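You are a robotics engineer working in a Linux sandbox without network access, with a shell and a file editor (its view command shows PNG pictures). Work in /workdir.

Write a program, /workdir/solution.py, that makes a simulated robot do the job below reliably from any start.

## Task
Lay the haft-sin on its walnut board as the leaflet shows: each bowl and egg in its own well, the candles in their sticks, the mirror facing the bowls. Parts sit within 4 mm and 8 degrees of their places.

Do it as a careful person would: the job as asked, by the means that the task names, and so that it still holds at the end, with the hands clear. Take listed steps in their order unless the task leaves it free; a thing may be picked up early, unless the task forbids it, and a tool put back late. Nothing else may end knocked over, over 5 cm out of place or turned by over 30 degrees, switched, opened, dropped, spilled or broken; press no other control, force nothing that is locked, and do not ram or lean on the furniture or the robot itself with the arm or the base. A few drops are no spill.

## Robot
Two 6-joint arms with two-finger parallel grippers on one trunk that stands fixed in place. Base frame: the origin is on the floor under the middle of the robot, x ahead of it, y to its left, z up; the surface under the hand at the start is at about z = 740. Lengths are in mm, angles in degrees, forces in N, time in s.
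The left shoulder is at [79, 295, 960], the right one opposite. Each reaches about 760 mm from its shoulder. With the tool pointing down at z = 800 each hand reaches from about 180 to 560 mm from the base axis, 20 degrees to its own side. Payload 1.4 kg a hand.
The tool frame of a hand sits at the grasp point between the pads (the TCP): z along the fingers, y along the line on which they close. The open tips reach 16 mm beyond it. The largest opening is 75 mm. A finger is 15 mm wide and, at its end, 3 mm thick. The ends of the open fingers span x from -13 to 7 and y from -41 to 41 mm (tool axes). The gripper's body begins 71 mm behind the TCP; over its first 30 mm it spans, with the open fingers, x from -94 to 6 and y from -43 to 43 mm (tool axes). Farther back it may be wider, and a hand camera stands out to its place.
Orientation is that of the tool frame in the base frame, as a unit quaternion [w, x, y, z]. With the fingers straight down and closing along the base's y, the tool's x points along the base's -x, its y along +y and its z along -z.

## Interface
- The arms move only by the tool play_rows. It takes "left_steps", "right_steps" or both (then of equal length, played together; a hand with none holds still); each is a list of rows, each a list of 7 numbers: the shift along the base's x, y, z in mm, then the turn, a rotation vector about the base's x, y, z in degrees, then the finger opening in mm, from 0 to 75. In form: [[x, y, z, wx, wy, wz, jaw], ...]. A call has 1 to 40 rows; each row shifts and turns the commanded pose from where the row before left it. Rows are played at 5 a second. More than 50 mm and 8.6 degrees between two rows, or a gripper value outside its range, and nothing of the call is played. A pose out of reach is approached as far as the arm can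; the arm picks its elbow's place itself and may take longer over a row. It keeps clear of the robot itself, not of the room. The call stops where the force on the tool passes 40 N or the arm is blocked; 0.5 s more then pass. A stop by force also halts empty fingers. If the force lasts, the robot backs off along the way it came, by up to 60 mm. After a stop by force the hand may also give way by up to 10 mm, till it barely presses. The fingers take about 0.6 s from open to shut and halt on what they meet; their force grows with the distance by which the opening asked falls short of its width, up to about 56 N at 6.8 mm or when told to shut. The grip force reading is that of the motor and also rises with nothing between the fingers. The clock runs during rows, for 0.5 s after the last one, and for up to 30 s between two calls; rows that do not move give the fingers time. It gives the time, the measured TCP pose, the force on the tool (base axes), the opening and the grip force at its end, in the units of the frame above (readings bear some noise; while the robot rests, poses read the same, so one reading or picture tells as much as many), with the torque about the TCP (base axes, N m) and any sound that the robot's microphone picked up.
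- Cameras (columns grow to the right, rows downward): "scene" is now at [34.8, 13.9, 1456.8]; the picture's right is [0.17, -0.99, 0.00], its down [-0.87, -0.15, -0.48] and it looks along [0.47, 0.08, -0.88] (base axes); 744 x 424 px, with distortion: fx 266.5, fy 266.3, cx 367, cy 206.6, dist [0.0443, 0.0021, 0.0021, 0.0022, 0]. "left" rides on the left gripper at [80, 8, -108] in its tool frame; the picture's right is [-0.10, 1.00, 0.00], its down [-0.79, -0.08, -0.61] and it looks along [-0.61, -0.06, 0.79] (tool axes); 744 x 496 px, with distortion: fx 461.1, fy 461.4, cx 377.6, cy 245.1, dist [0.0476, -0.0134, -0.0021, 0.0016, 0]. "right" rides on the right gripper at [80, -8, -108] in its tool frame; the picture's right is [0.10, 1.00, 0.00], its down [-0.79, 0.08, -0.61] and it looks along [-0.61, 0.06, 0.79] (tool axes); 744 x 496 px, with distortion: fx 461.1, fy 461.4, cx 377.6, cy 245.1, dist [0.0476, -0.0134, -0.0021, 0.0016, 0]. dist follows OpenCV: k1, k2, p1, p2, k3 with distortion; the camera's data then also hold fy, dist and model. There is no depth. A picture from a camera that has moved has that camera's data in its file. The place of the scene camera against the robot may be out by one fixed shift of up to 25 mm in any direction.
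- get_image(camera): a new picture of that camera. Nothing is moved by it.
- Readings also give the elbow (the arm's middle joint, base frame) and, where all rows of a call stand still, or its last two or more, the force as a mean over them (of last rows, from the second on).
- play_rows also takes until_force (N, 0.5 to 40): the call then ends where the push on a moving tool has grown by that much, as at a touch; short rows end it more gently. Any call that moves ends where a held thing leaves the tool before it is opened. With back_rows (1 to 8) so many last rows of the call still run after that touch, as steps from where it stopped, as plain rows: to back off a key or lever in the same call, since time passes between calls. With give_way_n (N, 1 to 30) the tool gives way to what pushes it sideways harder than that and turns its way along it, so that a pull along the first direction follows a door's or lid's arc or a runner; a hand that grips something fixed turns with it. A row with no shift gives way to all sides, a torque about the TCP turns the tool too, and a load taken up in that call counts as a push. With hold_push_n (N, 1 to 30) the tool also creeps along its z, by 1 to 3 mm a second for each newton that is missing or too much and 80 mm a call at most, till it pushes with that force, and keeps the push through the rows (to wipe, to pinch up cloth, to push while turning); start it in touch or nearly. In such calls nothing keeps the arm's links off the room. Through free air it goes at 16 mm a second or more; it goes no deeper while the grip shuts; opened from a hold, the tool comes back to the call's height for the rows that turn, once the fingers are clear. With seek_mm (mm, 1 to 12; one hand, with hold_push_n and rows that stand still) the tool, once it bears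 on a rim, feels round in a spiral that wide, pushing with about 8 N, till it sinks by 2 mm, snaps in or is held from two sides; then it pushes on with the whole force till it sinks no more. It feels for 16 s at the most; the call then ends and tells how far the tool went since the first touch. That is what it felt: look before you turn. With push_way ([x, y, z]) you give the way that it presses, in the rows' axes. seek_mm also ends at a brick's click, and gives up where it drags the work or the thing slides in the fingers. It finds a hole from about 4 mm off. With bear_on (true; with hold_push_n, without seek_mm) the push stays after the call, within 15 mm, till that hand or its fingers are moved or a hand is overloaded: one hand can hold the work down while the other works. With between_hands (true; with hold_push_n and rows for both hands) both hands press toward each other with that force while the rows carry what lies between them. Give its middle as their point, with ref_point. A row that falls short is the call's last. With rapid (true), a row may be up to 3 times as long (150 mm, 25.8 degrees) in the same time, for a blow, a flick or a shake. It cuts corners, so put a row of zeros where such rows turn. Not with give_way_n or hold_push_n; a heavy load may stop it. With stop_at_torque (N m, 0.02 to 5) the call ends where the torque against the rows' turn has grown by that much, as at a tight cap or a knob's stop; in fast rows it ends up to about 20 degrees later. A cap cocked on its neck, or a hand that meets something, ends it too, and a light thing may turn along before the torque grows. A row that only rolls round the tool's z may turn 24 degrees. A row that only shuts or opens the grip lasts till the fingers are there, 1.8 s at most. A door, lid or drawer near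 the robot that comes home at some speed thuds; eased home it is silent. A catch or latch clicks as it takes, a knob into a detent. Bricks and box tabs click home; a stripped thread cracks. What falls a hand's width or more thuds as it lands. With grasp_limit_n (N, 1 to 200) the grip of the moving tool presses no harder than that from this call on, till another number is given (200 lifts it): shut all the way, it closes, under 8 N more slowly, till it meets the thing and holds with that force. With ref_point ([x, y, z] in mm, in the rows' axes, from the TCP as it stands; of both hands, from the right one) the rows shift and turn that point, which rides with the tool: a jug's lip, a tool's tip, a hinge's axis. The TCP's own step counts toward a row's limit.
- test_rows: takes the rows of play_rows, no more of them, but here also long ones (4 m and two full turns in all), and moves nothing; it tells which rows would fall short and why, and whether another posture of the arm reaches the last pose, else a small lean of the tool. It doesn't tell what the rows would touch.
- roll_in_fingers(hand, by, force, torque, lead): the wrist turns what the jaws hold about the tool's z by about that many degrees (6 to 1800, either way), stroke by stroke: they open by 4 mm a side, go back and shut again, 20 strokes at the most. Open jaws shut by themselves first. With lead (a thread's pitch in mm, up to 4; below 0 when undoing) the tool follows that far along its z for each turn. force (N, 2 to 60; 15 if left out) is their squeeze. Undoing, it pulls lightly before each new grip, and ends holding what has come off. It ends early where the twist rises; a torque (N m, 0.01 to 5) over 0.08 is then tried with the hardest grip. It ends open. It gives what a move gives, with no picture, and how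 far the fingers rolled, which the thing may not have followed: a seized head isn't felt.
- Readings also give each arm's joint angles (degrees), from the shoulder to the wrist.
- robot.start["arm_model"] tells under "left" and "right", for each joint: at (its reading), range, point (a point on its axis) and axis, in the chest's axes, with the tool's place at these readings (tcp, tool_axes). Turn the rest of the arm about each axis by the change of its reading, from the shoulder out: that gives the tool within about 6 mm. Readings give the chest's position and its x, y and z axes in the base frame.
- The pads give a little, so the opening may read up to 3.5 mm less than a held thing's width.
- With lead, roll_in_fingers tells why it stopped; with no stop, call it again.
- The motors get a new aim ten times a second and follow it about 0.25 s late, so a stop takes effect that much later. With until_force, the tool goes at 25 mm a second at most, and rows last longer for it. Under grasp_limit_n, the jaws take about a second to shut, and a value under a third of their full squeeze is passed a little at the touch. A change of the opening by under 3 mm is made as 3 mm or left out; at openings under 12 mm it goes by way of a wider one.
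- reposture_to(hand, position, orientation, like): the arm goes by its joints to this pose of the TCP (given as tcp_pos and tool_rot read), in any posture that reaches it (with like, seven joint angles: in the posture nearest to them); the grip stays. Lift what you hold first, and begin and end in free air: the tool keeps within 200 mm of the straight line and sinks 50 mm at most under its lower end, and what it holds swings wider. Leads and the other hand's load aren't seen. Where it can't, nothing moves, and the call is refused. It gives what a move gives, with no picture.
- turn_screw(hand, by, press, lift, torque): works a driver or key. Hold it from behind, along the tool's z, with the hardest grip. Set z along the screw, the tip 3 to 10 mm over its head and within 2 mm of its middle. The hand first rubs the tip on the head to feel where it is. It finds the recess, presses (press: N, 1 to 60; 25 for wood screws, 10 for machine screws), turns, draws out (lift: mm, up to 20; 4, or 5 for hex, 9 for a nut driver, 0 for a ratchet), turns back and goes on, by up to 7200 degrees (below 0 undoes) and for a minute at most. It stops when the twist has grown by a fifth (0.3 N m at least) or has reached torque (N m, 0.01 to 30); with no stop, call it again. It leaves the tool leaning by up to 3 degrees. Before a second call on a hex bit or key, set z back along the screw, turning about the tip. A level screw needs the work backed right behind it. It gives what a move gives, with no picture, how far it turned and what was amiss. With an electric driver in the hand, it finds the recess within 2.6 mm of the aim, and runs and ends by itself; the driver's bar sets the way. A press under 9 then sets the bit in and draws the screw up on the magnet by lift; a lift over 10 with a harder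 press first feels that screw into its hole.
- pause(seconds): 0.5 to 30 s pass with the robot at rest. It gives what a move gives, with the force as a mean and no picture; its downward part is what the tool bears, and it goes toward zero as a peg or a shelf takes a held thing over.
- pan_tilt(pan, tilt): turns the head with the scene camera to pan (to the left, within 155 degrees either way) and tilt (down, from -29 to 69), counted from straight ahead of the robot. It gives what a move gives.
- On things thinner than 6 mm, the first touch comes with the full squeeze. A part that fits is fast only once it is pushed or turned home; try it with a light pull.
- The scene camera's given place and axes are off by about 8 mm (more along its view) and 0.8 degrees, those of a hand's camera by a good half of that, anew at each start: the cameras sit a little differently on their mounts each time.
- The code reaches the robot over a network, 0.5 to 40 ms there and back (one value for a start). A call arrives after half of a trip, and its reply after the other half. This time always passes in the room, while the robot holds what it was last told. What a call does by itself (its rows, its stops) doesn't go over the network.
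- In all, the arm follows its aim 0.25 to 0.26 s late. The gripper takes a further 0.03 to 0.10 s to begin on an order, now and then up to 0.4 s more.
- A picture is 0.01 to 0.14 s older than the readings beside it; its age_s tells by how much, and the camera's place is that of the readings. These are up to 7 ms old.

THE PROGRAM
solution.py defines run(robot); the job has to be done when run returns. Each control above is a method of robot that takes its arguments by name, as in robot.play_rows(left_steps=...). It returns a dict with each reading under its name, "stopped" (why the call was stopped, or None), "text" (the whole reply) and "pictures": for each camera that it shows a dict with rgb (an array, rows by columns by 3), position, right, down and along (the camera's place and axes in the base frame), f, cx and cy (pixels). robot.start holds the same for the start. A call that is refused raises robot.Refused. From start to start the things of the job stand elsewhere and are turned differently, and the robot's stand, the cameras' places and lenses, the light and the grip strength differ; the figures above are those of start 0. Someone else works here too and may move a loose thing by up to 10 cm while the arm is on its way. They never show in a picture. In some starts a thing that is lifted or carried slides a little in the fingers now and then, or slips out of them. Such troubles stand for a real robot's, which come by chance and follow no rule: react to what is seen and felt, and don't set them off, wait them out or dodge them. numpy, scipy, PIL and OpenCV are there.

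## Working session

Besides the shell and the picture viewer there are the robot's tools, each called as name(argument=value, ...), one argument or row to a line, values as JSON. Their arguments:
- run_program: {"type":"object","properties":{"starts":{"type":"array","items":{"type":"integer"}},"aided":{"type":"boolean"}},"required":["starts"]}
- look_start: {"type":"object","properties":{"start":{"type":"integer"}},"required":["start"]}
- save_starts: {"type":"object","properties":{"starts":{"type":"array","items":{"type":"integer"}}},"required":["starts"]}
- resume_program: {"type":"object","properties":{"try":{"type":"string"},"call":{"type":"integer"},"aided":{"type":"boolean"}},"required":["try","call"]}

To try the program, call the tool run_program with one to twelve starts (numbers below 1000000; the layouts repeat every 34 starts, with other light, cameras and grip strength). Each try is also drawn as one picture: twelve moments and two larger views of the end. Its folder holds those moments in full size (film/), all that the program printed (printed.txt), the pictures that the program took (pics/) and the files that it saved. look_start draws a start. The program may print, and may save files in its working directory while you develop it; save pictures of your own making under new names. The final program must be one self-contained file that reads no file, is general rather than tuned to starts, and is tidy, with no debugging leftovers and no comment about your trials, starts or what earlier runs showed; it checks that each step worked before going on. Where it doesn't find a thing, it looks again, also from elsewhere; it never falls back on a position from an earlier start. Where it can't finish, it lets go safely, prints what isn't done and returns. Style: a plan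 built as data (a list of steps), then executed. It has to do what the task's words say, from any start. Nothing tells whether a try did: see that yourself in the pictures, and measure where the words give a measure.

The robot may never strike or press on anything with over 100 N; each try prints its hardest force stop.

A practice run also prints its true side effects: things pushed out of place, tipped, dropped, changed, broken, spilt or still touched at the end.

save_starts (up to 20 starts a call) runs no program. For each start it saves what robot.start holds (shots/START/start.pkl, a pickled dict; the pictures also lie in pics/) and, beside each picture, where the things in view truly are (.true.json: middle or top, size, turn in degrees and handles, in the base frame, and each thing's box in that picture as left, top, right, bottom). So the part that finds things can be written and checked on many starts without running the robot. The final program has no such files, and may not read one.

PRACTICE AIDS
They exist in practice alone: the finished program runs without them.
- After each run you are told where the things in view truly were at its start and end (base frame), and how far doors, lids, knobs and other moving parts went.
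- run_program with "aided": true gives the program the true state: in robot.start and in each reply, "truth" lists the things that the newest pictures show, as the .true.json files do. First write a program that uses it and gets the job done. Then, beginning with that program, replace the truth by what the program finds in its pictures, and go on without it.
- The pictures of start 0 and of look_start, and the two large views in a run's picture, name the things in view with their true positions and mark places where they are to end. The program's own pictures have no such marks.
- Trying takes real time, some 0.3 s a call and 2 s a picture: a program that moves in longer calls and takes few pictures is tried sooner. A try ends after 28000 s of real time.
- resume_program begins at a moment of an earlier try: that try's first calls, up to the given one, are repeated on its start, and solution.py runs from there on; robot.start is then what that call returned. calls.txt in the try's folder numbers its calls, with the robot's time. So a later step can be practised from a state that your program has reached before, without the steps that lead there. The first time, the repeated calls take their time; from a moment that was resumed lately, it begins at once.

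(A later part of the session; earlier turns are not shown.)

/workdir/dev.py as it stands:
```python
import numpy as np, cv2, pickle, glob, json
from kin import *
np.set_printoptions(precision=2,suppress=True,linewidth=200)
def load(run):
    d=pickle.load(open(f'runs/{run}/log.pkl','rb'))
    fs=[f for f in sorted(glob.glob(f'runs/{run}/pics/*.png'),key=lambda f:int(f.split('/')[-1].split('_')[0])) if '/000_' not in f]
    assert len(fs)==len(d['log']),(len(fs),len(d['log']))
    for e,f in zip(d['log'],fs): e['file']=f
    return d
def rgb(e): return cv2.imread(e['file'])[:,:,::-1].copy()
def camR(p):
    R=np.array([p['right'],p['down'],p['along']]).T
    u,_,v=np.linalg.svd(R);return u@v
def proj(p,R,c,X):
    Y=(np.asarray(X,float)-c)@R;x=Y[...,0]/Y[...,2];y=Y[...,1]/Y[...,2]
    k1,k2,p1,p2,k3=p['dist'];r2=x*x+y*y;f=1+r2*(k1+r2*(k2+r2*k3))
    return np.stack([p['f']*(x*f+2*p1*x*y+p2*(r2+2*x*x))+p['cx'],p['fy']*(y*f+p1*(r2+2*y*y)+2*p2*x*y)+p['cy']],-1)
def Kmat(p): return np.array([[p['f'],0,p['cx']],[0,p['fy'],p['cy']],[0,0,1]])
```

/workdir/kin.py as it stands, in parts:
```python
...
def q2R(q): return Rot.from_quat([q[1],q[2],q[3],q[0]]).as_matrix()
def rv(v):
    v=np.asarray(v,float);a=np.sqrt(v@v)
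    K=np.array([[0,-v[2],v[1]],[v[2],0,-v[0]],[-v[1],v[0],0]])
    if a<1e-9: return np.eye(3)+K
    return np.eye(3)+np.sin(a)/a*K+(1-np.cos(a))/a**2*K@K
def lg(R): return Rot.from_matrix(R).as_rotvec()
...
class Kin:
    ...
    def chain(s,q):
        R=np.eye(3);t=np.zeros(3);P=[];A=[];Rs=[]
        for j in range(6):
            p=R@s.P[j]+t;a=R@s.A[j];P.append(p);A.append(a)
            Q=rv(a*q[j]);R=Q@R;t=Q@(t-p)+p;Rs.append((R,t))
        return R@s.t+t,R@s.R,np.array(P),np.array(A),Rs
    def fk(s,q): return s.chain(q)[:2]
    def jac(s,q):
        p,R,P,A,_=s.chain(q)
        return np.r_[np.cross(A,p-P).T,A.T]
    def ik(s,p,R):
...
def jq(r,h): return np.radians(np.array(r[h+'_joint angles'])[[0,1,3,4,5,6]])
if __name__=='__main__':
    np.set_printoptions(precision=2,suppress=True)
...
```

View /workdir/v/m.png

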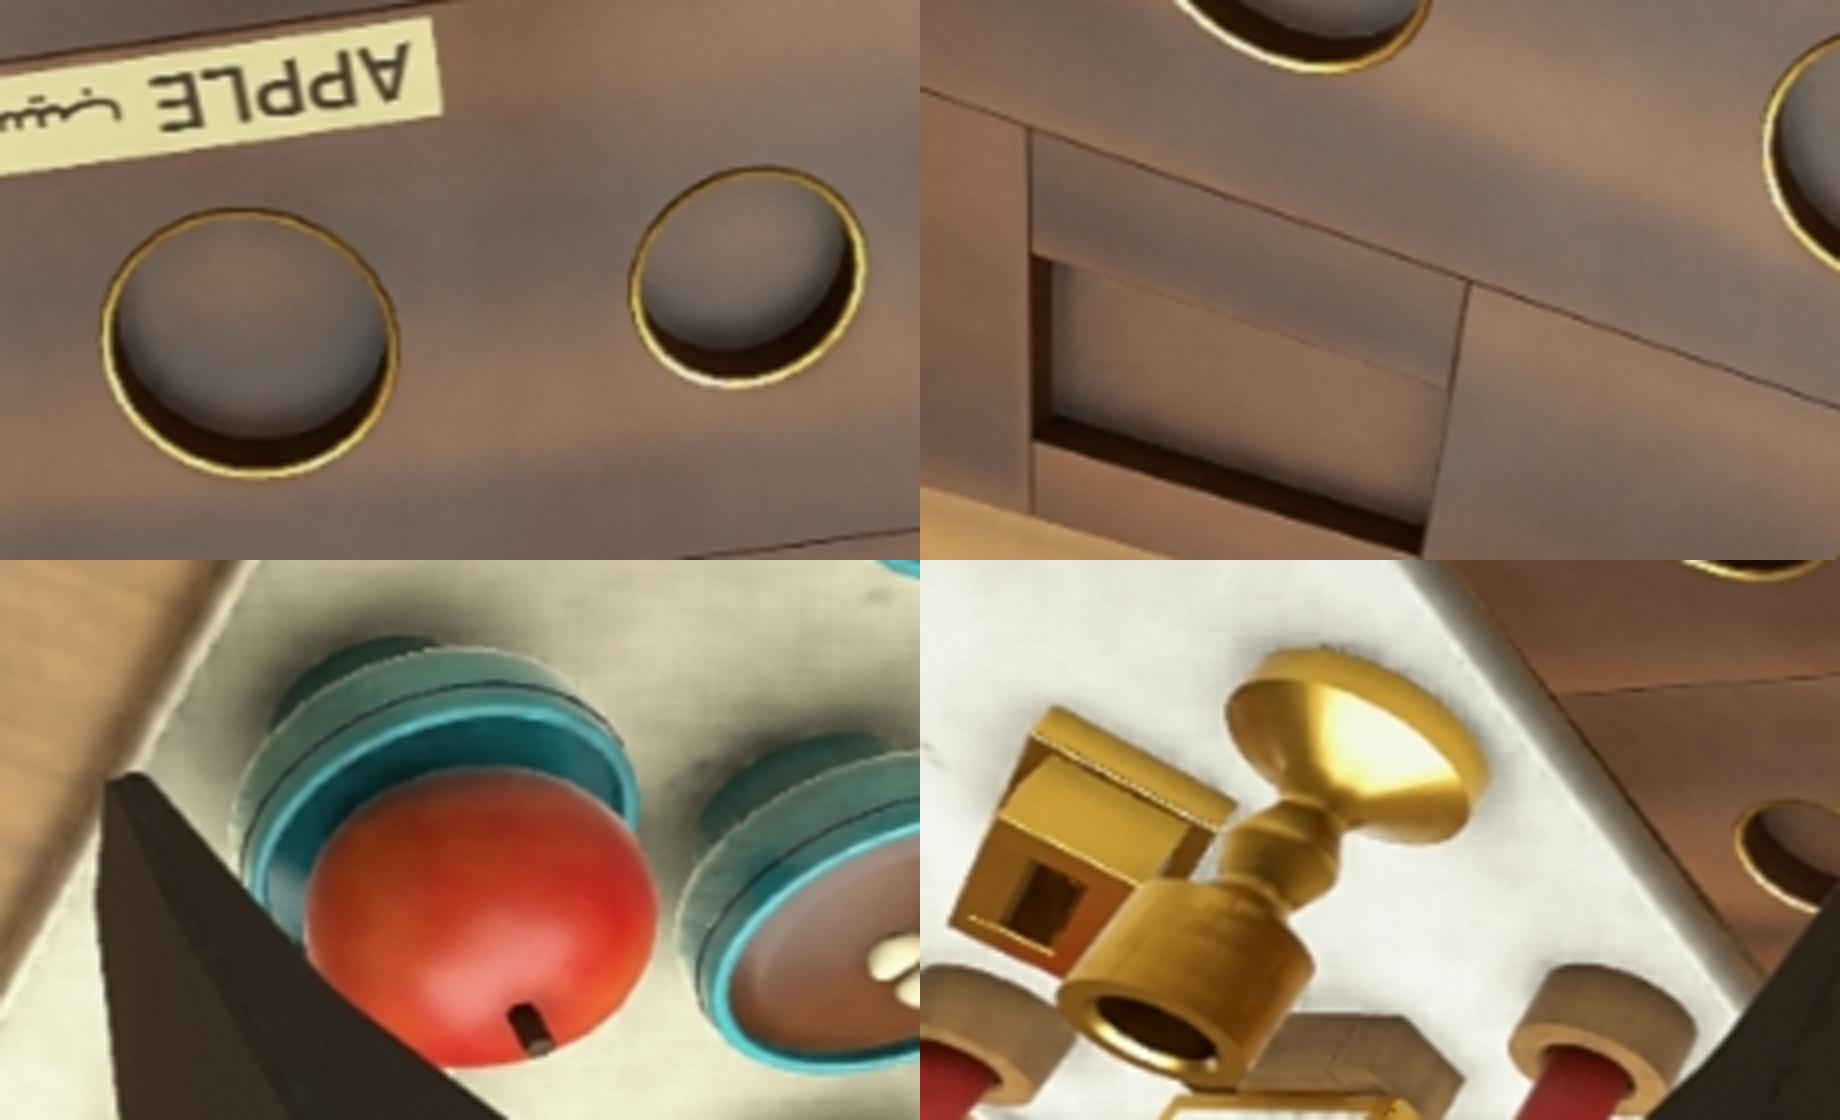

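```bash
cd /workdir; cat > bt.py <<'E'
from dev import *
from scipy.ndimage import map_coordinates, gaussian_filter1d
from scipy.optimize import least_squares
# board parameters
PAR=dict(xf=-72,xm=4,xb=80,yf1=40,yf2=120,ym1=80,ym2=144,yb=112,rb=18,re=14,rc=21.5,zr=-.5,lf=-104,lm=-28,lw=28.5,lh=6)
def groups(P):
    G=[]
    W=[(P['xf'],y,P['rb']) for y in(P['yf2'],P['yf1'],-P['yf1'],-P['yf2'])]+[(P['xm'],y,P['rb']) for y in(P['ym1'],0,-P['ym1'])]+[(P['xm'],s*P['ym2'],P['re']) for s in(1,-1)]+[(P['xb'],s*P['yb'],P['rc']) for s in(1,-1)]
    a=np.arange(32)*np.pi/16
    for x,y,r in W:
        G.append((np.c_[x+r*np.cos(a),y+r*np.sin(a),0*a+P['zr']],np.c_[-np.sin(a),np.cos(a),0*a],np.c_[np.cos(a),np.sin(a),0*a],1))
    for x,y in [(P['lf'],w[1]) for w in W[:4]]+[(P['lm'],w[1]) for w in W[4:7]]:
        X=[];T=[];N=[]
        for s in(1,-1):
            for t in np.linspace(-.88,.88,10): X.append((x+s*P['lh'],y+t*P['lw'],0));T.append((0,1,0));N.append((s,0,0))
            for t in np.linspace(-.5,.5,4): X.append((x+t*P['lh'],y+s*P['lw'],0));T.append((1,0,0));N.append((0,s,0))
        G.append((np.array(X,float),np.array(T,float),np.array(N,float),0))
    s=np.linspace(-1,1,12)
    X=np.r_[np.c_[115+0*s,160*s,0*s],np.c_[105*s,170+0*s,0*s],np.c_[105*s,-170+0*s,0*s]]
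    G.append((X,np.repeat([(0,1,0),(1,0,0),(1,0,0)],12,0)*1.,-np.repeat([(1,0,0),(0,1,0),(0,-1,0)],12,0)*1.,0))
    return G
def flat(G): return [np.concatenate([g[i] for g in G]) for i in range(3)]+[np.concatenate([[g[3]]*len(g[0]) for g in G]),np.concatenate([[k]*len(g[0]) for k,g in enumerate(G)])]
def normals(p,R,c,X,T,N):
    u=proj(p,R,c,X);t=proj(p,R,c,X+T*.1)-u;n=np.c_[t[:,1],-t[:,0]];n/=np.linalg.norm(n,axis=1)[:,None]
    n*=np.sign(((proj(p,R,c,X+N*.1)-u)*n).sum(1))[:,None]
    return u,n
def track(im,p,R,c,P=PAR,wide=36,dbg=None):
    X,T,N,kind,gid=flat(groups(P))
    F=np.log(cv2.GaussianBlur(im[:,:,1].astype(np.float32),(0,0),.6)+25)
    H,W=F.shape
    dark=cv2.dilate((cv2.morphologyEx((cv2.GaussianBlur(im,(0,0),1.5)[:,:,0]<np.percentile(im[:,:,0],55)*.55).astype(np.uint8),cv2.MORPH_OPEN,np.ones((13,13)))),np.ones((9,9)))
    R0,c0=R,c
    def solve(R,c,Xs,U,n,w,sc):
        f=lambda x:np.r_[((proj(p,rv(x[:3])@R,c+x[3:],Xs)-U)*n).sum(1)*w,lg(rv(x[:3])@R@R0.T)*3,(c+x[3:]-c0)*.01]
        o=least_squares(f,np.zeros(6),loss='cauchy',f_scale=sc,x_scale=[.01]*3+[3]*3);return rv(o.x[:3])@R,c+o.x[3:],o.fun[:-6]
    B=cv2.GaussianBlur(F,(0,0),1.5)
    gx=cv2.Sobel(B,5,1,0)/8;gy=cv2.Sobel(B,5,0,1)/8;hxx=cv2.Sobel(gx,5,1,0)/8;hxy=cv2.Sobel(gx,5,0,1)/8;hyy=cv2.Sobel(gy,5,0,1)/8
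    M=np.pad(np.stack([gx,gy,hxx,hxy,hyy],-1)*(1-dark)[...,None],((100,100),(100,100),(0,0)))
    for it,S in enumerate((wide,14) if wide else ()):
        u,n=normals(p,R,c,X,T,N);sc={}
        for k in range(18):
            s=np.zeros((2*S+1,2*S+1));cnt=0
            for i in np.nonzero(gid==k)[0]:
                a,b=np.round(u[i]).astype(int)
                if not(-30<a<W+30 and -30<b<H+30): continue
                m=M[b+100-S:b+101+S,a+100-S:a+101+S];x,y=n[i]
                s+=np.clip(-(m[...,2]*x*x+2*m[...,3]*x*y+m[...,4]*y*y)/.02 if kind[i] else -(m[...,0]*x+m[...,1]*y)/.1,-.3,1);cnt+=1
            if cnt>12: sc[k]=s/30
        tot=sum(cv2.dilate(s,np.ones((13,13))) for s in sc.values());tot=cv2.GaussianBlur(tot,(0,0),3)
        b,a=np.unravel_index(tot.argmax(),tot.shape);yy,xx=np.mgrid[:2*S+1,:2*S+1];pr=np.exp(-((xx-a)**2+(yy-b)**2)/2/18**2)
        Xs=[];U=[]
        for k,s in sc.items():
            j,i=np.unravel_index((s*pr).argmax(),s.shape)
            if s[j,i]>.3: x=X[gid==k].mean(0);Xs+=[x,x];U+=[proj(p,R,c,x)+[i-S,j-S]]*2
        if len(Xs)<6: return None
        R,c,_=solve(R,c,np.array(Xs),np.array(U),np.tile(np.eye(2),(len(Xs)//2,1)),1,2.)
    for L in (5,3,2):
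        u,n=normals(p,R,c,X,T,N);t=np.arange(-L-5,L+5.01,.5)
        pts=u[:,None]+t[None,:,None]*n[:,None]
        pr=sum(map_coordinates(F,[pts[...,1]+k*n[:,None,0],pts[...,0]-k*n[:,None,1]],order=1,mode='nearest') for k in(-1,0,1))/3
        resp=np.where(kind[:,None],-gaussian_filter1d(pr,2.4,order=2,axis=1)*4/.02,-gaussian_filter1d(pr,1.6,order=1,axis=1)*2/.06)[:,9:-9];t=t[9:-9]
        j=resp[:,1:-1].argmax(1)+1;i=np.arange(len(j));a,b,d=resp[i,j-1],resp[i,j],resp[i,j+1]
        ok=(b>=a)&(b>=d)&(b>.6)&(u[:,0]>6)&(u[:,0]<W-7)&(u[:,1]>6)&(u[:,1]<H-7)
        ok&=dark[np.clip(u[:,1].astype(int),0,H-1),np.clip(u[:,0].astype(int),0,W-1)]==0
        U=u+n*(t[j]+.25*(a-d)/np.minimum(a-2*b+d,-1e-9))[:,None]
        if ok.sum()<30: return None
        R,c,res=solve(R,c,X[ok],U[ok],n[ok],1,.5)
    return dict(R=R,c=c,ok=ok,U=U,n=n,res=res)
def board_frame(truth):
    B=[t for t in truth if 'board' in t['name']][0]
    return rv([0,0,np.radians(B['yaw']+90)]),np.array(B['centre'])+[0,0,11]
if __name__=='__main__':
    out=[]
    for run in ('006_start0','006_start8','006_start33'):
        d=load(run);Rb,cb=board_frame(d['truth'])
        for e in d['log']:
            if e['cam']=='scene': continue
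            p=e['pic'];R0=Rb.T@camR(p);c0=Rb.T@(p['position']-cb)
            o=track(rgb(e),p,R0,c0,wide=50)
            if o is None: print(run,e['file'],None);continue
            o.update(e,run=run,Rb=Rb,cb=cb,R0=R0,c0=c0);out.append(o)
            if run[-1]=='0':print(e['file'][-14:],o['ok'].sum(),'%.2f'%np.median(np.abs(o['res'])),np.degrees(lg(R0.T@o['R'])),o['c']-c0)
    pickle.dump(out,open('cal.pkl','wb'))
E
time python3 bt.py
```

```text
s/008_left.png 212 0.46 [4.49 0.57 0.39] [ 6.83  2.58 -4.52]
s/010_left.png 413 0.46 [2.87 3.08 1.81] [ 8.02 -0.58 -6.23]
s/013_left.png 324 0.37 [0.3  3.91 2.08] [  9.97   0.78 -11.49]
s/015_left.png 340 0.42 [3.74 2.19 0.88] [ 8.38 -4.66 -1.82]
s/018_left.png 251 0.47 [3.13 2.59 1.47] [ 7.02 -3.07 -5.08]
s/020_left.png 170 0.42 [1.19 3.16 2.11] [ 7.07 -1.22 -9.67]
s/023_left.png 340 0.31 [ 4.05  1.28 -0.15] [ 6.85 -2.41 -2.5 ]
s/026_left.png 175 0.47 [3.78 2.91 0.7 ] [ 5.12 -3.55 -6.18]
s/028_left.png 232 0.37 [ 4.8   0.71 -0.73] [ 5.24  1.21 -4.76]
s/031_left.png 161 0.47 [-1.59  3.09  2.63] [  5.04  -2.72 -15.8 ]
s/034_left.png 422 0.50 [2.73 3.9  1.57] [ 9.85  1.58 -8.7 ]
s/036_left.png 341 0.53 [3.79 2.57 1.07] [ 7.55  0.04 -6.96]
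s/039_left.png 247 0.40 [4.12 1.82 1.09] [ 9.41  3.69 -6.03]
s/041_left.png 404 0.50 [3.64 2.48 1.85] [ 8.5   1.48 -7.19]
s/044_left.png 240 0.44 [2.78 2.73 1.77] [ 7.11 -0.74 -5.74]
s/047_left.png 355 0.30 [ 4.65 -0.5  -1.34] [ 6.17  0.69 -4.1 ]
006_start0 runs/006_start0/pics/050_left.png None
s/053_left.png 420 0.36 [ 4.25  0.59 -0.01] [ 6.22 -2.11 -5.09]
s/056_left.png 171 0.35 [2.78 3.53 1.8 ] [ 8.07  1.03 -7.23]
s/058_left.png 370 0.56 [3.48 2.92 1.72] [ 7.62 -0.92 -5.39]
s/061_left.png 451 0.50 [2.57 3.51 2.08] [ 8.57 -0.16 -8.01]
s/063_left.png 300 0.59 [1.71 3.61 2.2 ] [ 9.1   0.41 -9.18]
s/066_left.png 159 0.35 [ 4.09  1.14 -0.71] [ 4.85  2.67 -4.49]
s/069_left.png 430 0.43 [2.97 3.11 1.65] [ 9.57  0.98 -8.2 ]
s/071_left.png 506 0.37 [ 3.96 -1.34 -1.76] [ 4.29 -2.65 -6.15]
s/074_left.png 161 0.25 [2.53 2.58 1.79] [ 5.68 -1.9  -7.67]
006_start0 runs/006_start0/pics/076_left.png None
s/079_left.png 327 0.47 [-1.16  3.14  2.94] [ 13.82   6.03 -17.54]
s/082_left.png 130 0.46 [0.19 3.78 2.07] [  4.58  -0.48 -12.07]
s/084_left.png 240 0.56 [1.77 2.85 2.71] [ 11.62   6.21 -11.59]
s/088_left.png 242 0.61 [1.75 2.82 2.72] [ 11.61   6.43 -11.57]
s/091_left.png 237 0.57 [1.72 2.85 2.71] [ 11.6    6.34 -11.72]
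s/094_left.png 239 0.58 [1.72 2.85 2.7 ] [ 11.52   6.23 -11.59]
s/097_left.png 239 0.63 [1.71 2.88 2.71] [ 11.55   5.82 -11.72]
s/101_left.png 235 0.68 [1.74 2.98 2.7 ] [ 11.72   5.44 -11.58]
/107_right.png 423 0.39 [-1.99 -0.94 -2.22] [-15.62  -1.95  -1.4 ]
/110_right.png 418 0.38 [-0.99 -0.76 -2.63] [-14.89  -3.84  -0.88]
/112_right.png 242 0.34 [ 0.87 -0.83 -2.53] [-6.34 -9.08  3.02]
/114_right.png 402 0.29 [-0.23 -1.08 -2.78] [-11.55  -3.28   5.15]
/117_right.png 209 0.64 [-2.86  0.78 -1.3 ] [-16.8    3.66  -5.28]
/119_right.png 406 0.37 [ 0.89 -0.43 -2.12] [-6.62 -5.33  6.27]
/121_right.png 299 0.38 [-1.59 -1.08 -2.72] [-14.11  -2.46   0.58]
/124_right.png 454 0.30 [-0.36 -1.41 -2.36] [-11.79  -4.46   3.7 ]
/126_right.png 244 0.55 [-1.39 -0.64 -2.7 ] [-15.91  -0.85  -0.08]
/128_right.png 313 0.44 [-2.01 -0.88 -2.45] [-14.52  -2.59  -2.15]
/130_right.png 245 0.35 [-1.46 -0.8  -2.66] [-15.53  -1.29  -1.42]
/133_right.png 384 0.28 [ 0.28 -0.9  -2.6 ] [-9.39 -3.79  5.92]
/135_right.png 299 0.39 [-2.59 -0.26 -1.92] [-16.83   1.11  -5.63]
/137_right.png 287 0.42 [-2.97 -0.3  -2.16] [-19.05   3.1   -2.93]
/140_right.png 399 0.41 [-2.62 -0.49 -1.96] [-16.97   1.93  -2.41]
/142_right.png 355 0.27 [ 1.08 -0.81 -2.22] [-7.32 -7.63  5.45]
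/144_right.png 307 0.28 [ 0.27 -0.79 -2.4 ] [-8.13 -8.76  2.21]
/147_right.png 302 0.46 [-3.02  0.05 -2.26] [-19.72   2.63  -4.37]
/149_right.png 490 0.40 [-2.12 -0.15 -2.08] [-16.8    0.02  -3.43]
/151_right.png 378 0.47 [-3.18  0.86 -1.67] [-17.88   5.27  -4.32]
/153_right.png 149 0.28 [-3.68  0.75 -1.75] [-18.61   3.8   -7.68]
/156_right.png 306 0.48 [-3.37  0.52 -1.6 ] [-19.14   9.31  -3.04]
/158_right.png 379 0.35 [ 0.46 -0.84 -2.36] [-9.27 -8.31  3.86]
/160_right.png 408 0.36 [-1.55 -1.12 -2.39] [-14.62  -3.41  -0.02]
/162_right.png 179 0.53 [-1.93 -0.71 -2.13] [-15.44  -1.8   -3.95]
/165_right.png 168 0.56 [-4.21  0.8  -1.03] [-19.25  13.46  -4.77]
/167_right.png 290 0.30 [ 1.97  0.16 -1.64] [ 0.59 -7.27  7.01]
/170_right.png 123 0.34 [-3.11  0.91 -2.19] [-20.95   4.29  -5.58]
/172_right.png 264 0.60 [-2.66 -0.09 -1.49] [-19.16   6.05  -2.84]
/174_right.png 407 0.31 [-2.38 -1.27 -2.14] [-16.25   0.11  -0.24]
/177_right.png 408 0.31 [-2.34 -1.23 -2.2 ] [-16.39  -0.18  -0.27]
/181_right.png 414 0.33 [-2.27 -1.2  -2.2 ] [-15.99  -0.04  -0.04]
/184_right.png 422 0.34 [-2.26 -1.2  -2.19] [-15.68   0.05  -0.11]
/187_right.png 428 0.29 [-2.31 -1.16 -2.14] [-15.5    0.12  -0.33]
/190_right.png 401 0.34 [-2.35 -1.25 -2.16] [-16.15   0.22  -0.2 ]
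006_start8 runs/006_start8/pics/023_left.png None
006_start8 runs/006_start8/pics/117_right.png None
006_start33 runs/006_start33/pics/029_left.png None
006_start33 runs/006_start33/pics/040_left.png None
006_start33 runs/006_start33/pics/107_right.png None
real	0m22.563s
user	0m21.760s
sys	0m1.034s
```

```bash
cd /workdir; cat > ba.py <<'E'
from bt import *
import bt
out=pickle.load(open('cal.pkl','rb'));P=dict(PAR)
for rnd in range(2):
  keys=list(P)
  for it in range(4):
    X=flat(groups(P))[0];dX=[]
    for k in keys:
        Q=dict(P);Q[k]+=.01;dX.append(flat(groups(Q))[0])
    Hh=np.eye(len(keys))*1e-3;g=np.zeros(len(keys));allr=[]
    for o in out:
        ok=o['ok'];f=lambda R,c,X:((proj(o['pic'],R,c,X[ok])-o['U'][ok])*o['n'][ok]).sum(1)
        r=f(o['R'],o['c'],X);w=1/np.sqrt(1+(r/.6)**2);allr+=list(r)
        A=np.array([(f(rv(e*1e-5)@o['R'],o['c'],X)-r)/1e-5 for e in np.eye(3)]+[(f(o['R'],o['c']+e*.01,X)-r)/.01 for e in np.eye(3)]).T*w[:,None]
        Bm=np.array([(f(o['R'],o['c'],x)-r)/.01 for x in dX]).T*w[:,None];r=r*w
        Ai=np.linalg.pinv(A);Bp=Bm-A@(Ai@Bm);Hh+=Bp.T@Bp;g+=Bp.T@r;o['t']=(Ai@Bm,Ai@r)
    d=-np.linalg.solve(Hh,g)
    for k,v in zip(keys,d): P[k]+=v
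    for o in out:
        x=-(o['t'][1]+o['t'][0]@d);o['R']=rv(x[:3])@o['R'];o['c']=o['c']+x[3:]
  print(np.median(np.abs(allr)),{k:round(float(v),2) for k,v in P.items()})
  for o in out:
    t=track(rgb(o),o['pic'],o['R'],o['c'],P,wide=0)
    if t: o.update(t)
pickle.dump(out,open('cal2.pkl','wb'))
E
time python3 ba.py
```

```text
0.15906283021941844 {'xf': -72.19, 'xm': 4.05, 'xb': 78.55, 'yf1': 40.07, 'yf2': 120.23, 'ym1': 80.17, 'ym2': 143.34, 'yb': 112.28, 'rb': 17.94, 're': 13.97, 'rc': 21.36, 'zr': 0.37, 'lf': -104.29, 'lm': -28.18, 'lw': 28.32, 'lh': 5.82}
0.1692573196311221 {'xf': -72.18, 'xm': 4.07, 'xb': 78.34, 'yf1': 40.08, 'yf2': 120.24, 'ym1': 80.18, 'ym2': 143.32, 'yb': 112.28, 'rb': 17.9, 're': 13.94, 'rc': 21.41, 'zr': 0.47, 'lf': -104.29, 'lm': -28.16, 'lw': 28.33, 'lh': 5.82}
real	0m21.591s
user	0m20.367s
sys	0m1.762s
```

```bash
cd /workdir; sed -i 's/^PAR=.*/PAR=dict(xf=-72,xm=4,xb=78,yf1=40,yf2=120,ym1=80,ym2=143,yb=112,rb=17.87,re=13.9,rc=21.37,zr=.45,lf=-104,lm=-28.1,lw=28.27,lh=5.8)/' bt.py; python3 - <<'E'
from bt import *
out=pickle.load(open('cal2.pkl','rb'))
for o in out:
    t=track(rgb(o),o['pic'],o['R'],o['c'],PAR,wide=0)
    if t: o.update(t)
pickle.dump(out,open('cal2.pkl','wb'))
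E
cat > am.py <<'E'
from bt import *
out=pickle.load(open('cal2.pkl','rb'))
def torques(K,q):
    p,R,P,A,_=K.chain(q);W=p-166.4*R[:,2]-44*R[:,0]
    ms=[(1,1.4,(P[1]+P[2])/2),(2,1.0,(P[2]+P[3])/2),(3,.45,(P[3]+W)/2),(4,.4,W+20*R[:,2]),(5,.7,W+80*R[:,2]+10*R[:,0])]
    return np.array([sum(m*np.cross(c-P[j],[0,0,-9.81e-3])@A[j] for k,m,c in ms if k>=j) for j in range(6)])
def data(run,h):
    D=[o for o in out if o['run']==run and o['cam']==h and o['tag']=='cal' and o['ok'].sum()>150];K=Kin(h)
    for o in D:
        r=o['read'];p=np.array(r[h+'_tcp_pos']);R=q2R(r[h+'_tool_rot'])
        o['q']=K.ik(p,R);o['tau']=torques(K,o['q']);o['dir']=np.sign(r['qc']-o['q'])
        o['mc']=R.T@(o['pic']['position']-p);o['mR']=R.T@camR(o['pic'])
    return D,K
if __name__=='__main__':
 for run in ('006_start0','006_start8','006_start33'):
  for h in('left','right'):
    D,K=data(run,h)
    mc=np.mean([o['mc'] for o in D],0);mR=D[0]['mR']
    print(run,h,len(D),mc,np.std([o['mc'] for o in D],0))
    def f(x,mode,raw=False):
        r=[]
        for o in D:
            q=o['q']+np.radians(x[:6]+x[6:12]*o['tau']*(mode>0)+x[12:18]*o['dir']*(mode in(2,4))+x[27:33]*np.tanh(o['tau']/.05)*(mode>2))
            p,R=K.fk(q);c=p+R@(mc+x[18:21]);Rc=R@rv(np.radians(x[21:24]))@mR
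            Rb=rv([0,0,np.radians(x[26])])@o['Rb'];cb=o['cb']+[x[24],x[25],0]
            ct=cb+Rb@o['c'];Rt=Rb@o['R']
            tcp=mR.T@-mc
            r.append(np.r_[ct+Rt@tcp-c-Rc@tcp,np.degrees(lg(Rt@Rc.T))*3])
        if raw: return np.array(r)
        return np.r_[np.ravel(r),x[:6]/3,x[6:12]/3,x[12:18]/1,x[18:21]/4,x[21:24]/.5,x[24:27]/.4,x[27:]]
    for mode in range(5):
        x=least_squares(f,np.zeros(33),args=(mode,),loss='soft_l1').x
        print('  ',mode,f(x,mode,1).std(0)/[1,1,1,3,3,3],end='')
        print(*(('\n     off',x[:6],'comp',x[6:12],'\n     dir',x[12:18],'sgn',x[27:],'cam',x[18:24],'b',x[24:27]) if mode==4 else ()))
E
python3 am.py
```

```text
006_start0 left 27 [  80.3     7.46 -108.43] [0.38 0.35 0.24]
   0 [0.63 1.37 0.9  0.25 0.16 0.24]
   1 [0.6  1.44 0.86 0.25 0.14 0.24]
   2 [0.36 0.8  0.69 0.21 0.18 0.14]
   3 [0.6  1.43 0.86 0.25 0.15 0.23]
   4 [0.33 0.8  0.68 0.21 0.19 0.14]
     off [ 0.6   0.8  -2.42  2.7   2.44  1.28] comp [ 0.   -0.01  0.54 -0.36 -0.32  0.17] 
     dir [-0.26 -0.14 -0.03 -0.09 -0.26  0.01] sgn [-0.    0.09 -0.21  0.15 -0.1   0.34] cam [-3.78  0.03  6.22 -0.17  0.21 -0.04] b [-11.43   0.28   0.09]
006_start0 right 28 [  79.6    -7.22 -107.28] [0.36 0.37 0.17]
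   0 [0.94 0.88 0.69 0.15 0.12 0.23]
   1 [0.86 0.9  0.53 0.13 0.13 0.22]
   2 [0.54 0.67 0.47 0.13 0.08 0.16]
   3 [0.86 0.9  0.53 0.14 0.12 0.21]
   4 [0.53 0.67 0.47 0.13 0.08 0.16]
     off [ 1.49 -1.46 -0.06 -1.78  2.67 -0.74] comp [ 0.    0.08  0.22  0.29 -0.1   0.01] 
     dir [-0.15 -0.04 -0.01 -0.05 -0.11 -0.09] sgn [ 0.   -0.15 -0.01  0.09  0.1   0.01] cam [11.33  2.16 -3.18 -0.49 -0.49 -0.1 ] b [0.17 0.12 0.8 ]
006_start8 left 24 [  79.33    8.46 -108.14] [0.53 0.49 0.17]
   0 [0.97 0.78 0.78 0.18 0.17 0.24]
   1 [0.86 0.79 0.71 0.16 0.13 0.23]
   2 [0.37 0.37 0.59 0.13 0.1  0.15]
   3 [0.81 0.81 0.71 0.16 0.13 0.23]
   4 [0.33 0.35 0.59 0.13 0.1  0.14]
     off [ 0.67 -0.19 -0.87 -0.17  2.17  1.34] comp [0.   0.03 0.22 0.25 0.15 0.12] 
     dir [-0.18 -0.07 -0.01 -0.05 -0.12 -0.09] sgn [-0.   -0.02 -0.09  0.1   0.03  0.22] cam [-1.23 -2.85  1.03 -0.69 -0.14  0.04] b [-0.01  0.08 -0.59]
006_start8 right 27 [  79.7    -8.28 -106.73] [0.45 0.44 0.2 ]
   0 [0.71 1.25 0.86 0.17 0.22 0.28]
   1 [0.67 1.25 0.82 0.2  0.16 0.27]
   2 [0.61 0.52 0.65 0.19 0.12 0.14]
   3 [0.66 1.21 0.83 0.2  0.16 0.27]
   4 [0.53 0.5  0.67 0.2  0.14 0.14]
     off [-1.66  1.17 -1.98  2.84 -1.06  2.51] comp [-0.   -0.02  0.36  0.07  0.95 -0.05] 
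     dir [-0.22 -0.11  0.   -0.04 -0.03 -0.09] sgn [-0.    0.12 -0.19  0.11 -0.02 -0.09] cam [  5.53  -0.65 -11.46  -0.23   0.02   0.07] b [-4.53 -0.47 -1.54]
006_start33 left 25 [  79.53    7.16 -108.18] [0.45 0.29 0.21]
   0 [0.9  0.95 0.93 0.2  0.13 0.21]
   1 [0.79 0.93 0.57 0.18 0.16 0.21]
   2 [0.43 0.43 0.51 0.14 0.12 0.11]
   3 [0.75 0.96 0.56 0.17 0.15 0.2 ]
   4 [0.41 0.44 0.5  0.14 0.11 0.11]
     off [ 1.11 -1.66  1.09 -1.77  1.84 -0.17] comp [0.   0.09 0.   0.36 0.85 0.03] 
     dir [-0.15 -0.07 -0.05 -0.03 -0.14 -0.09] sgn [-0.   -0.16  0.11  0.14  0.03  0.08] cam [ 2.85  2.61 -2.92  0.01  0.11 -0.07] b [ 0.33 -0.18 -0.9 ]
006_start33 right 28 [  80.06   -7.27 -107.53] [0.48 0.27 0.22]
   0 [0.91 1.18 0.82 0.16 0.19 0.23]
   1 [0.83 1.12 0.77 0.17 0.16 0.22]
   2 [0.42 0.64 0.56 0.19 0.11 0.11]
   3 [0.81 1.07 0.79 0.16 0.16 0.2 ]
   4 [0.35 0.59 0.58 0.19 0.12 0.11]
     off [ 0.34  0.83 -3.11  3.36  1.66 -3.01] comp [-0.   -0.02  0.61 -0.13 -1.11 -0.03] 
     dir [-0.25 -0.09  0.05  0.03 -0.12 -0.06] sgn [ 0.    0.09 -0.25  0.16  0.15 -0.07] cam [-0.21  2.23  0.66  0.25 -0.43 -0.13] b [-12.27  -0.43  -0.3 ]
```

```bash
cd /workdir; cat > am2.py <<'E'
from am import *
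import copy
names=dict(off=(6,2.5),comp=(6,.3),dr=(6,.15),ct=(3,4),cr=(3,.5),b=(3,.35),base=(3,8),bt=(3,.5),L=(5,4),skew=(6,.3))
def fit(D,K,use):
    mc=np.array([80,7.7*K.g,-108.]);mR=D[0]['mR']
    sl={};n=0
    for k in use: sl[k]=slice(n,n+names[k][0]);n+=names[k][0]
    def un(x): return {k:(x[sl[k]]*names[k][1] if k in sl else np.zeros(names[k][0])) for k in names}
    def f(x,raw=False):
        v=un(x);r=[];K2=copy.deepcopy(K);L=v['L']
        K2.P[2:,2]+=L[0];K2.P[3:,2]+=L[1];K2.P[4:,2]+=L[2];K2.P[1:,0]+=L[3];K2.P[2:,1]+=L[4];K2.t+=[L[3],L[4],L[:3].sum()]
        s=np.radians(v['skew'])
        for j in(1,2,3): K2.A[j]=rv([s[2*j-2],0,s[2*j-1]])@K2.A[j]
        for o in D:
            q=o['q']+np.radians(v['off']+v['comp']*o['tau']+v['dr']*o['dir'])
            p,R=K2.fk(q);Q=rv(np.radians(v['bt']));p=Q@(p-K.P[0])+K.P[0]+v['base'];R=Q@R
            c=p+R@(mc+v['ct']);Rc=R@rv(np.radians(v['cr']))@mR
            Rb=rv([0,0,np.radians(v['b'][2])])@o['Rb'];cb=o['cb']+[*v['b'][:2],0]
            ct=cb+Rb@o['c'];Rt=Rb@o['R'];tcp=mR.T@-mc*1.5
            r.append(np.r_[ct+Rt@tcp-c-Rc@tcp,np.degrees(lg(Rt@Rc.T))*4]/.5)
        r=np.array(r)
        if raw: return r*.5/[1,1,1,4,4,4]
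        return np.r_[np.ravel(r),x]
    o=least_squares(f,np.zeros(n),method='lm');return o.cost*2,f(o.x,1),un(o.x)
for run in ('006_start0','006_start33','006_start8'):
  for h in('left','right'):
    D,K=data(run,h);print(run,h,'mc',np.mean([o['mc'] for o in D],0))
    for ex in ([],['base'],['L'],['base','L','bt','skew']):
        c,r,v=fit(D,K,['off','comp','dr','ct','cr','b']+ex)
        print('  %.0f'%c,r.std(0),'ct',v['ct'],*[f'{k} {v[k]}' for k in ex])
E
python3 am2.py
```

```text
006_start0 left mc [  80.3     7.46 -108.43]
  890 [0.6  1.45 0.98 0.24 0.24 0.18] ct [-3.91 -0.14  6.47]
  281 [0.46 0.63 0.81 0.21 0.1  0.12] ct [-3.2  -0.29  5.89] base [15.13 -2.82 -2.31]
  607 [0.76 1.37 0.8  0.2  0.12 0.18] ct [-3.06  0.13 10.73] L [-1.35  0.31 -4.35 11.08 -4.43]
  72 [0.33 0.28 0.21 0.09 0.07 0.05] ct [-3.4  -0.04  5.13] base [16.32 -1.49 -2.89] L [-1.1  -0.59 -0.29  0.7  -1.11] bt [ 0.25 -1.06 -0.01] skew [-0.02 -0.02  0.01 -0.06  0.1  -0.01]
006_start0 right mc [  79.6    -7.22 -107.28]
  228 [0.59 0.7  0.52 0.12 0.06 0.16] ct [10.89  2.51 -3.29]
  214 [0.54 0.73 0.52 0.1  0.06 0.16] ct [10.67  2.52 -4.81] base [-5.93  3.91 -2.13]
  204 [0.56 0.65 0.5  0.1  0.06 0.16] ct [10.57  2.47 -5.75] L [-0.2  -0.18  1.58 -2.51  2.65]
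  109 [0.44 0.48 0.21 0.06 0.06 0.12] ct [10.66  2.42 -6.23] base [-2.    4.78 -2.36] L [-0.16 -0.43  0.71 -3.21  0.26] bt [-0.14 -0.92  0.03] skew [-0.05 -0.09 -0.03 -0.03  0.    0.04]
006_start33 left mc [  79.53    7.16 -108.18]
  154 [0.48 0.37 0.56 0.12 0.1  0.11] ct [ 2.31  2.21 -3.27]
  109 [0.34 0.33 0.53 0.11 0.09 0.11] ct [ 2.08  2.17 -4.98] base [-7.76 -3.93 -2.73]
  114 [0.42 0.24 0.51 0.11 0.08 0.11] ct [ 2.14  2.28 -5.95] L [-0.35 -0.96  1.99 -2.35 -2.72]
  43 [0.22 0.15 0.19 0.07 0.07 0.05] ct [ 2.05  2.24 -4.03] base [-6.15 -3.4  -3.49] L [ 0.08 -0.61 -1.25  0.11 -0.08] bt [-0.12 -0.96 -0.  ] skew [ 0.07 -0.06  0.01 -0.08 -0.05 -0.08]
006_start33 right mc [  80.06   -7.27 -107.53]
  724 [0.78 1.09 0.85 0.25 0.19 0.14] ct [-0.74  2.57 -0.04]
  146 [0.33 0.5  0.48 0.13 0.08 0.1 ] ct [0.34 2.64 0.18] base [17.75  1.8  -4.24]
  417 [0.79 1.17 0.48 0.15 0.09 0.14] ct [0.27 2.58 3.51] L [-0.32 -0.28 -1.35 12.35  2.96]
  67 [0.26 0.31 0.18 0.08 0.06 0.05] ct [0.3  2.48 0.12] base [19.15  1.14 -5.41] L [-0.63 -0.62 -1.55  0.55  0.18] bt [-0.   -0.82  0.02] skew [-0.02  0.06  0.02  0.03 -0.08 -0.05]
006_start8 left mc [  79.33    8.46 -108.14]
  159 [0.37 0.43 0.62 0.13 0.09 0.15] ct [-1.88 -2.19  0.88]
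  154 [0.34 0.44 0.61 0.13 0.09 0.15] ct [-1.89 -2.18  0.52] base [-2.72 -3.67 -1.12]
  155 [0.39 0.38 0.61 0.13 0.09 0.16] ct [-1.93 -2.21  0.1 ] L [-1.   -0.35  0.08  1.05 -0.85]
  63 [0.32 0.2  0.26 0.09 0.08 0.06] ct [-2.06 -2.19 -0.41] base [-1.4  -4.15 -0.46] L [-1.1  -0.28 -0.27 -0.35  0.46] bt [ 0.07 -0.86  0.01] skew [-0.02 -0.11  0.04 -0.14  0.12  0.01]
006_start8 right mc [  79.7    -8.28 -106.73]
  402 [0.72 0.61 0.77 0.19 0.13 0.15] ct [  5.33  -1.23 -10.8 ]
  207 [0.52 0.55 0.59 0.13 0.09 0.14] ct [  5.25  -1.04 -11.58] base [14.36 -4.1  -5.02]
  266 [0.57 0.62 0.61 0.13 0.1  0.15] ct [ 5.91 -1.03 -6.19] L [-0.17  0.09 -2.18  7.97  0.29]
  94 [0.37 0.39 0.16 0.11 0.06 0.06] ct [  5.24  -1.17 -10.17] base [14.7  -5.67 -4.09] L [-0.7  -0.78 -1.51  2.48 -0.03] bt [-0.5  -0.46 -0.01] skew [-0.04  0.21  0.01  0.03 -0.07 -0.1 ]
```

```bash
cd /workdir; cat > fr.py <<'E'
from am import *
import matplotlib
E
python3 -c "import matplotlib" ; python3 - <<'E'
from am import *
for run in ('006_start0','006_start8','006_start33'):
  d=load(run)
  for h in('left','right'):
    K=Kin(h);D=[e['read'] for e in d['log'] if e['cam']==h and e['tag']=='cal']
    q=np.array([K.ik(np.array(r[h+'_tcp_pos']),q2R(r[h+'_tool_rot'])) for r in D]);qc=np.array([r['qc'] for r in D]);q0=np.array([r['q0'] for r in D])
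    tau=np.array([torques(K,x) for x in q]);e=np.degrees(qc-q);dq=np.degrees(qc-q0)
    print(run,h)
    for j in range(6):
        m=np.abs(dq[:,j])>5;s=np.sign(dq[m,j]);A=np.c_[s,s*np.abs(tau[m,j]),s*0+1,tau[m,j]]
        if j==0: A=A[:,[0,2]]
        x=np.linalg.lstsq(A,e[m,j],rcond=None)[0]
        print('   j',j,'up %.2f+-%.2f down %.2f+-%.2f'%(e[m,j][s>0].mean(),e[m,j][s>0].std(),e[m,j][s<0].mean(),e[m,j][s<0].std()),'fit',x,'res %.2f'%(e[m,j]-A@x).std(),'tau %.1f..%.1f'%(tau[:,j].min(),tau[:,j].max()))
E
```

```text
006_start0 left
   j 0 up 0.46+-0.15 down -0.54+-0.14 fit [ 0.5  -0.04] res 0.14 tau 0.0..0.0
   j 1 up 1.46+-0.35 down -1.61+-0.24 fit [ 0.65  0.11 -0.51  0.03] res 0.22 tau 2.8..11.4
   j 2 up 1.11+-0.27 down -1.37+-0.45 fit [ 2.07 -0.16 -3.92  0.72] res 0.33 tau 4.9..5.8
   j 3 up 1.18+-0.30 down -1.28+-0.29 fit [ 1.18 -0.02  0.1  -0.43] res 0.28 tau 0.0..0.8
   j 4 up 1.03+-0.13 down -1.08+-0.15 fit [ 1.1  -0.7  -0.03 -0.03] res 0.13 tau -0.1..0.2
   j 5 up 0.80+-0.16 down -0.81+-0.19 fit [0.78 5.47 0.01 5.34] res 0.17 tau -0.0..0.0
006_start0 right
   j 0 up 0.49+-0.14 down -0.16+-0.10 fit [0.33 0.17] res 0.12 tau 0.0..0.0
   j 1 up 1.23+-0.27 down -1.70+-0.35 fit [ 0.78  0.09  0.37 -0.08] res 0.24 tau 4.7..12.8
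   j 2 up 1.02+-0.44 down -0.86+-0.58 fit [ 5.55 -0.86 -2.52  0.49] res 0.47 tau 5.0..5.8
   j 3 up 1.02+-0.33 down -1.39+-0.27 fit [ 1.29 -0.31 -0.   -0.47] res 0.28 tau 0.0..0.8
   j 4 up 0.93+-0.17 down -0.89+-0.11 fit [ 0.8   0.88 -0.03 -1.55] res 0.13 tau -0.1..0.1
   j 5 up 0.97+-0.16 down -0.91+-0.11 fit [ 0.94 -1.16  0.03 -2.18] res 0.14 tau -0.0..0.0
006_start8 left
   j 0 up 0.39+-0.10 down -0.46+-0.12 fit [ 0.42 -0.04] res 0.11 tau 0.0..0.0
   j 1 up 1.24+-0.21 down -1.91+-0.37 fit [ 0.85  0.1  -0.06 -0.05] res 0.18 tau 4.0..11.0
   j 2 up 1.01+-0.22 down -1.10+-0.35 fit [ 0.6   0.09  0.08 -0.02] res 0.30 tau 4.8..5.7
   j 3 up 0.99+-0.25 down -1.09+-0.24 fit [ 0.8   0.5   0.07 -0.12] res 0.23 tau -0.2..0.8
   j 4 up 0.83+-0.19 down -0.97+-0.09 fit [ 0.96 -1.61 -0.05 -0.51] res 0.14 tau -0.2..0.1
   j 5 up 0.85+-0.18 down -0.96+-0.16 fit [ 0.88  0.55 -0.07 -5.01] res 0.16 tau -0.0..0.0
006_start8 right
   j 0 up 0.50+-0.16 down -0.45+-0.16 fit [0.47 0.03] res 0.16 tau 0.0..0.0
   j 1 up 1.40+-0.25 down -1.69+-0.43 fit [ 0.66  0.13  0.07 -0.05] res 0.19 tau 2.7..11.2
   j 2 up 1.05+-0.34 down -1.17+-0.40 fit [-1.02  0.41  0.91 -0.19] res 0.37 tau 4.8..5.7
   j 3 up 1.26+-0.24 down -1.52+-0.21 fit [ 1.38  0.08 -0.14  0.08] res 0.23 tau -0.3..0.7
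   j 4 up 0.95+-0.20 down -0.88+-0.08 fit [ 1.06 -4.78  0.06 -2.9 ] res 0.12 tau -0.1..0.1
   j 5 up 1.00+-0.21 down -0.71+-0.18 fit [ 0.89 -9.52  0.13 -5.77] res 0.19 tau -0.0..0.0
006_start33 left
   j 0 up 0.30+-0.08 down -0.42+-0.12 fit [ 0.36 -0.06] res 0.09 tau 0.0..0.0
   j 1 up 1.61+-0.27 down -1.76+-0.23 fit [ 0.83  0.1   0.02 -0.02] res 0.19 tau 4.1..12.1
   j 2 up 0.77+-0.22 down -1.62+-0.38 fit [ 0.1   0.2  -1.25  0.15] res 0.30 tau 4.9..5.8
   j 3 up 1.55+-0.31 down -1.27+-0.20 fit [ 1.43 -0.07  0.28 -0.33] res 0.25 tau -0.1..0.8
   j 4 up 1.03+-0.12 down -0.93+-0.17 fit [ 0.98 -1.84  0.04 -2.23] res 0.14 tau -0.1..0.1
   j 5 up 0.76+-0.13 down -0.70+-0.11 fit [ 0.77 -3.61  0.02  0.21] res 0.12 tau -0.0..0.0
006_start33 right
   j 0 up 0.45+-0.07 down -0.41+-0.09 fit [0.43 0.02] res 0.08 tau 0.0..0.0
   j 1 up 1.46+-0.29 down -1.52+-0.35 fit [ 0.34  0.15 -0.22 -0.  ] res 0.19 tau 3.7..11.6
   j 2 up 1.02+-0.18 down -1.27+-0.35 fit [ 1.57 -0.08 -0.11 -0.  ] res 0.29 tau 5.0..5.8
   j 3 up 1.00+-0.28 down -1.17+-0.25 fit [ 1.03  0.06  0.01 -0.22] res 0.26 tau -0.1..0.8
   j 4 up 1.05+-0.14 down -0.97+-0.13 fit [ 1.07 -1.48  0.04 -0.85] res 0.13 tau -0.2..0.1
   j 5 up 1.02+-0.14 down -0.86+-0.15 fit [ 0.95 -1.84  0.08 -0.41] res 0.14 tau -0.0..0.0Traceback (most recent call last):
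  File "<string>", line 1, in <module>
    import matplotlib
ModuleNotFoundError: No module named 'matplotlib'
```

```bash
cd /workdir; python3 - <<'E'
from am import *
for run in ('006_start0','006_start8','006_start33'):
  d=load(run)
  for h in('left','right'):
    K=Kin(h);D=[e['read'] for e in d['log'] if e['cam']==h and e['tag']=='cal']
    q=np.array([K.ik(np.array(r[h+'_tcp_pos']),q2R(r[h+'_tool_rot'])) for r in D]);qc=np.array([r['qc'] for r in D])
    T=np.array([K.jac(x).T@np.r_[np.array(r.get(h+'_mean force',r[h+'_wrist_force']))/1000,r[h+'_moment']] for x,r in zip(q,D)])
    o=[]
    for j in range(6):
        A=np.c_[q[:,j]-qc[:,j],np.ones(len(q))];x=np.linalg.lstsq(A,T[:,j],rcond=None)[0];o.append('%.1f %.2f (%.2f)'%(*x,(T[:,j]-A@x).std()))
    print(run,h,' | '.join(o))
  print([ (e['read'][e['cam']+'_gripper_width'],e['read'][e['cam']+'_finger_force']) for e in d['log'] if e['tag']=='jaw'])
E
```

```text
006_start0 left 20.8 -0.02 (0.13) | -17.2 0.29 (0.28) | 58.8 -0.04 (0.51) | -29.1 0.16 (0.77) | 0.4 -0.01 (0.09) | 1.5 0.01 (0.08)
006_start0 right 16.9 0.10 (0.14) | -12.2 0.20 (0.44) | 60.4 0.23 (0.66) | -33.0 0.28 (0.69) | 1.4 -0.01 (0.07) | 3.1 -0.03 (0.10)
[(54.0, 0.1), (30.0, 0.1), (15.9, 0.1), (0.0, 43.5), (75.0, 0.2), (54.0, 0.0), (30.0, 0.1), (15.9, 0.1), (0.0, 42.6), (74.7, 0.0)]
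006_start8 left 18.3 -0.04 (0.14) | -10.5 0.26 (0.37) | 63.5 0.06 (0.49) | -19.7 0.04 (0.87) | 1.3 -0.01 (0.08) | 2.4 0.03 (0.09)
006_start8 right 20.7 -0.01 (0.13) | -14.1 0.16 (0.27) | 60.5 0.06 (0.46) | -29.1 0.18 (0.67) | 0.7 0.00 (0.10) | 4.0 0.01 (0.12)
[(54.1, 0.1), (29.9, 0.0), (16.1, 0.1), (0.0, 44.5), (75.0, 0.0), (54.1, 0.0), (29.9, 0.1), (16.1, 0.0), (0.0, 44.7), (74.8, 0.1)]
006_start33 left 21.1 -0.01 (0.17) | -15.9 0.23 (0.38) | 62.0 -0.27 (0.47) | -31.4 0.10 (0.73) | 1.5 0.02 (0.06) | 4.5 -0.04 (0.13)
006_start33 right 19.5 0.03 (0.14) | -12.5 0.23 (0.40) | 61.7 -0.03 (0.47) | -37.3 0.17 (0.60) | 1.1 0.00 (0.08) | 3.5 0.00 (0.12)
[(54.0, 0.1), (30.0, 0.0), (15.9, 0.0), (0.0, 38.4), (75.1, 0.0), (54.0, 0.1), (30.0, 0.1), (15.9, 0.2), (0.0, 38.3), (74.7, 0.0)]
```

```bash
cd /workdir; python3 - <<'E'
from am import *
for run,h in (('006_start0','left'),('006_start8','right'),('006_start33','left')):
    d=load(run)
    K=Kin(h);D=[e['read'] for e in d['log'] if e['cam']==h and e['tag']=='cal']
    q=np.array([K.ik(np.array(r[h+'_tcp_pos']),q2R(r[h+'_tool_rot'])) for r in D]);qc=np.array([r['qc'] for r in D])
    J=np.array([K.jac(x)*np.array([1e-3]*3+[1]*3)[:,None] for x in q])
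    F=np.array([r.get(h+'_mean force',r[h+'_wrist_force']) for r in D]);M=np.array([r[h+'_moment'] for r in D])
    def f(x,mode):
        tau=x[:6]*(q-qc)+x[6:12]*[0,1,1,1,0,0];o=[]
        for j,t,F_,M_ in zip(J,tau,F,M):
            w=np.linalg.solve(j@j.T+np.diag([x[12]**2]*3+[x[13]**2]*3),j@t)
            o.append(np.r_[w[:3]-F_,(w[3:]-M_)*10])
        return np.ravel(o)
    o=least_squares(f,np.r_[80,80,80,10,10,10,np.zeros(6),.05,.05],args=(0,));print(o.x,o.fun.reshape(-1,6).std(0),F.std(0),M.std(0)*10)
E
```

```text
[  9.45   9.49  19.44  -2.96   2.96   3.41  66.61   0.16   0.21   0.14 -26.27  -0.     0.     1.01] [2.44 1.51 1.28 0.56 0.93 0.27] [3.58 2.32 1.18] [0.52 0.54 0.4 ]
[11.42  8.23 22.   -2.82  3.25  4.65 73.48  0.21  0.33  0.23 12.69  0.    0.    1.02] [1.99 1.93 1.16 0.65 0.84 0.39] [3.02 2.86 1.21] [0.59 0.51 0.45]
[ 11.01  15.98  36.11  -1.68   8.09   5.71 233.5    0.12  -0.06   0.18  30.66  -0.     0.     1.4 ] [1.83 1.51 1.48 0.65 0.71 0.35] [3.42 2.87 1.29] [0.52 0.63 0.39]
```

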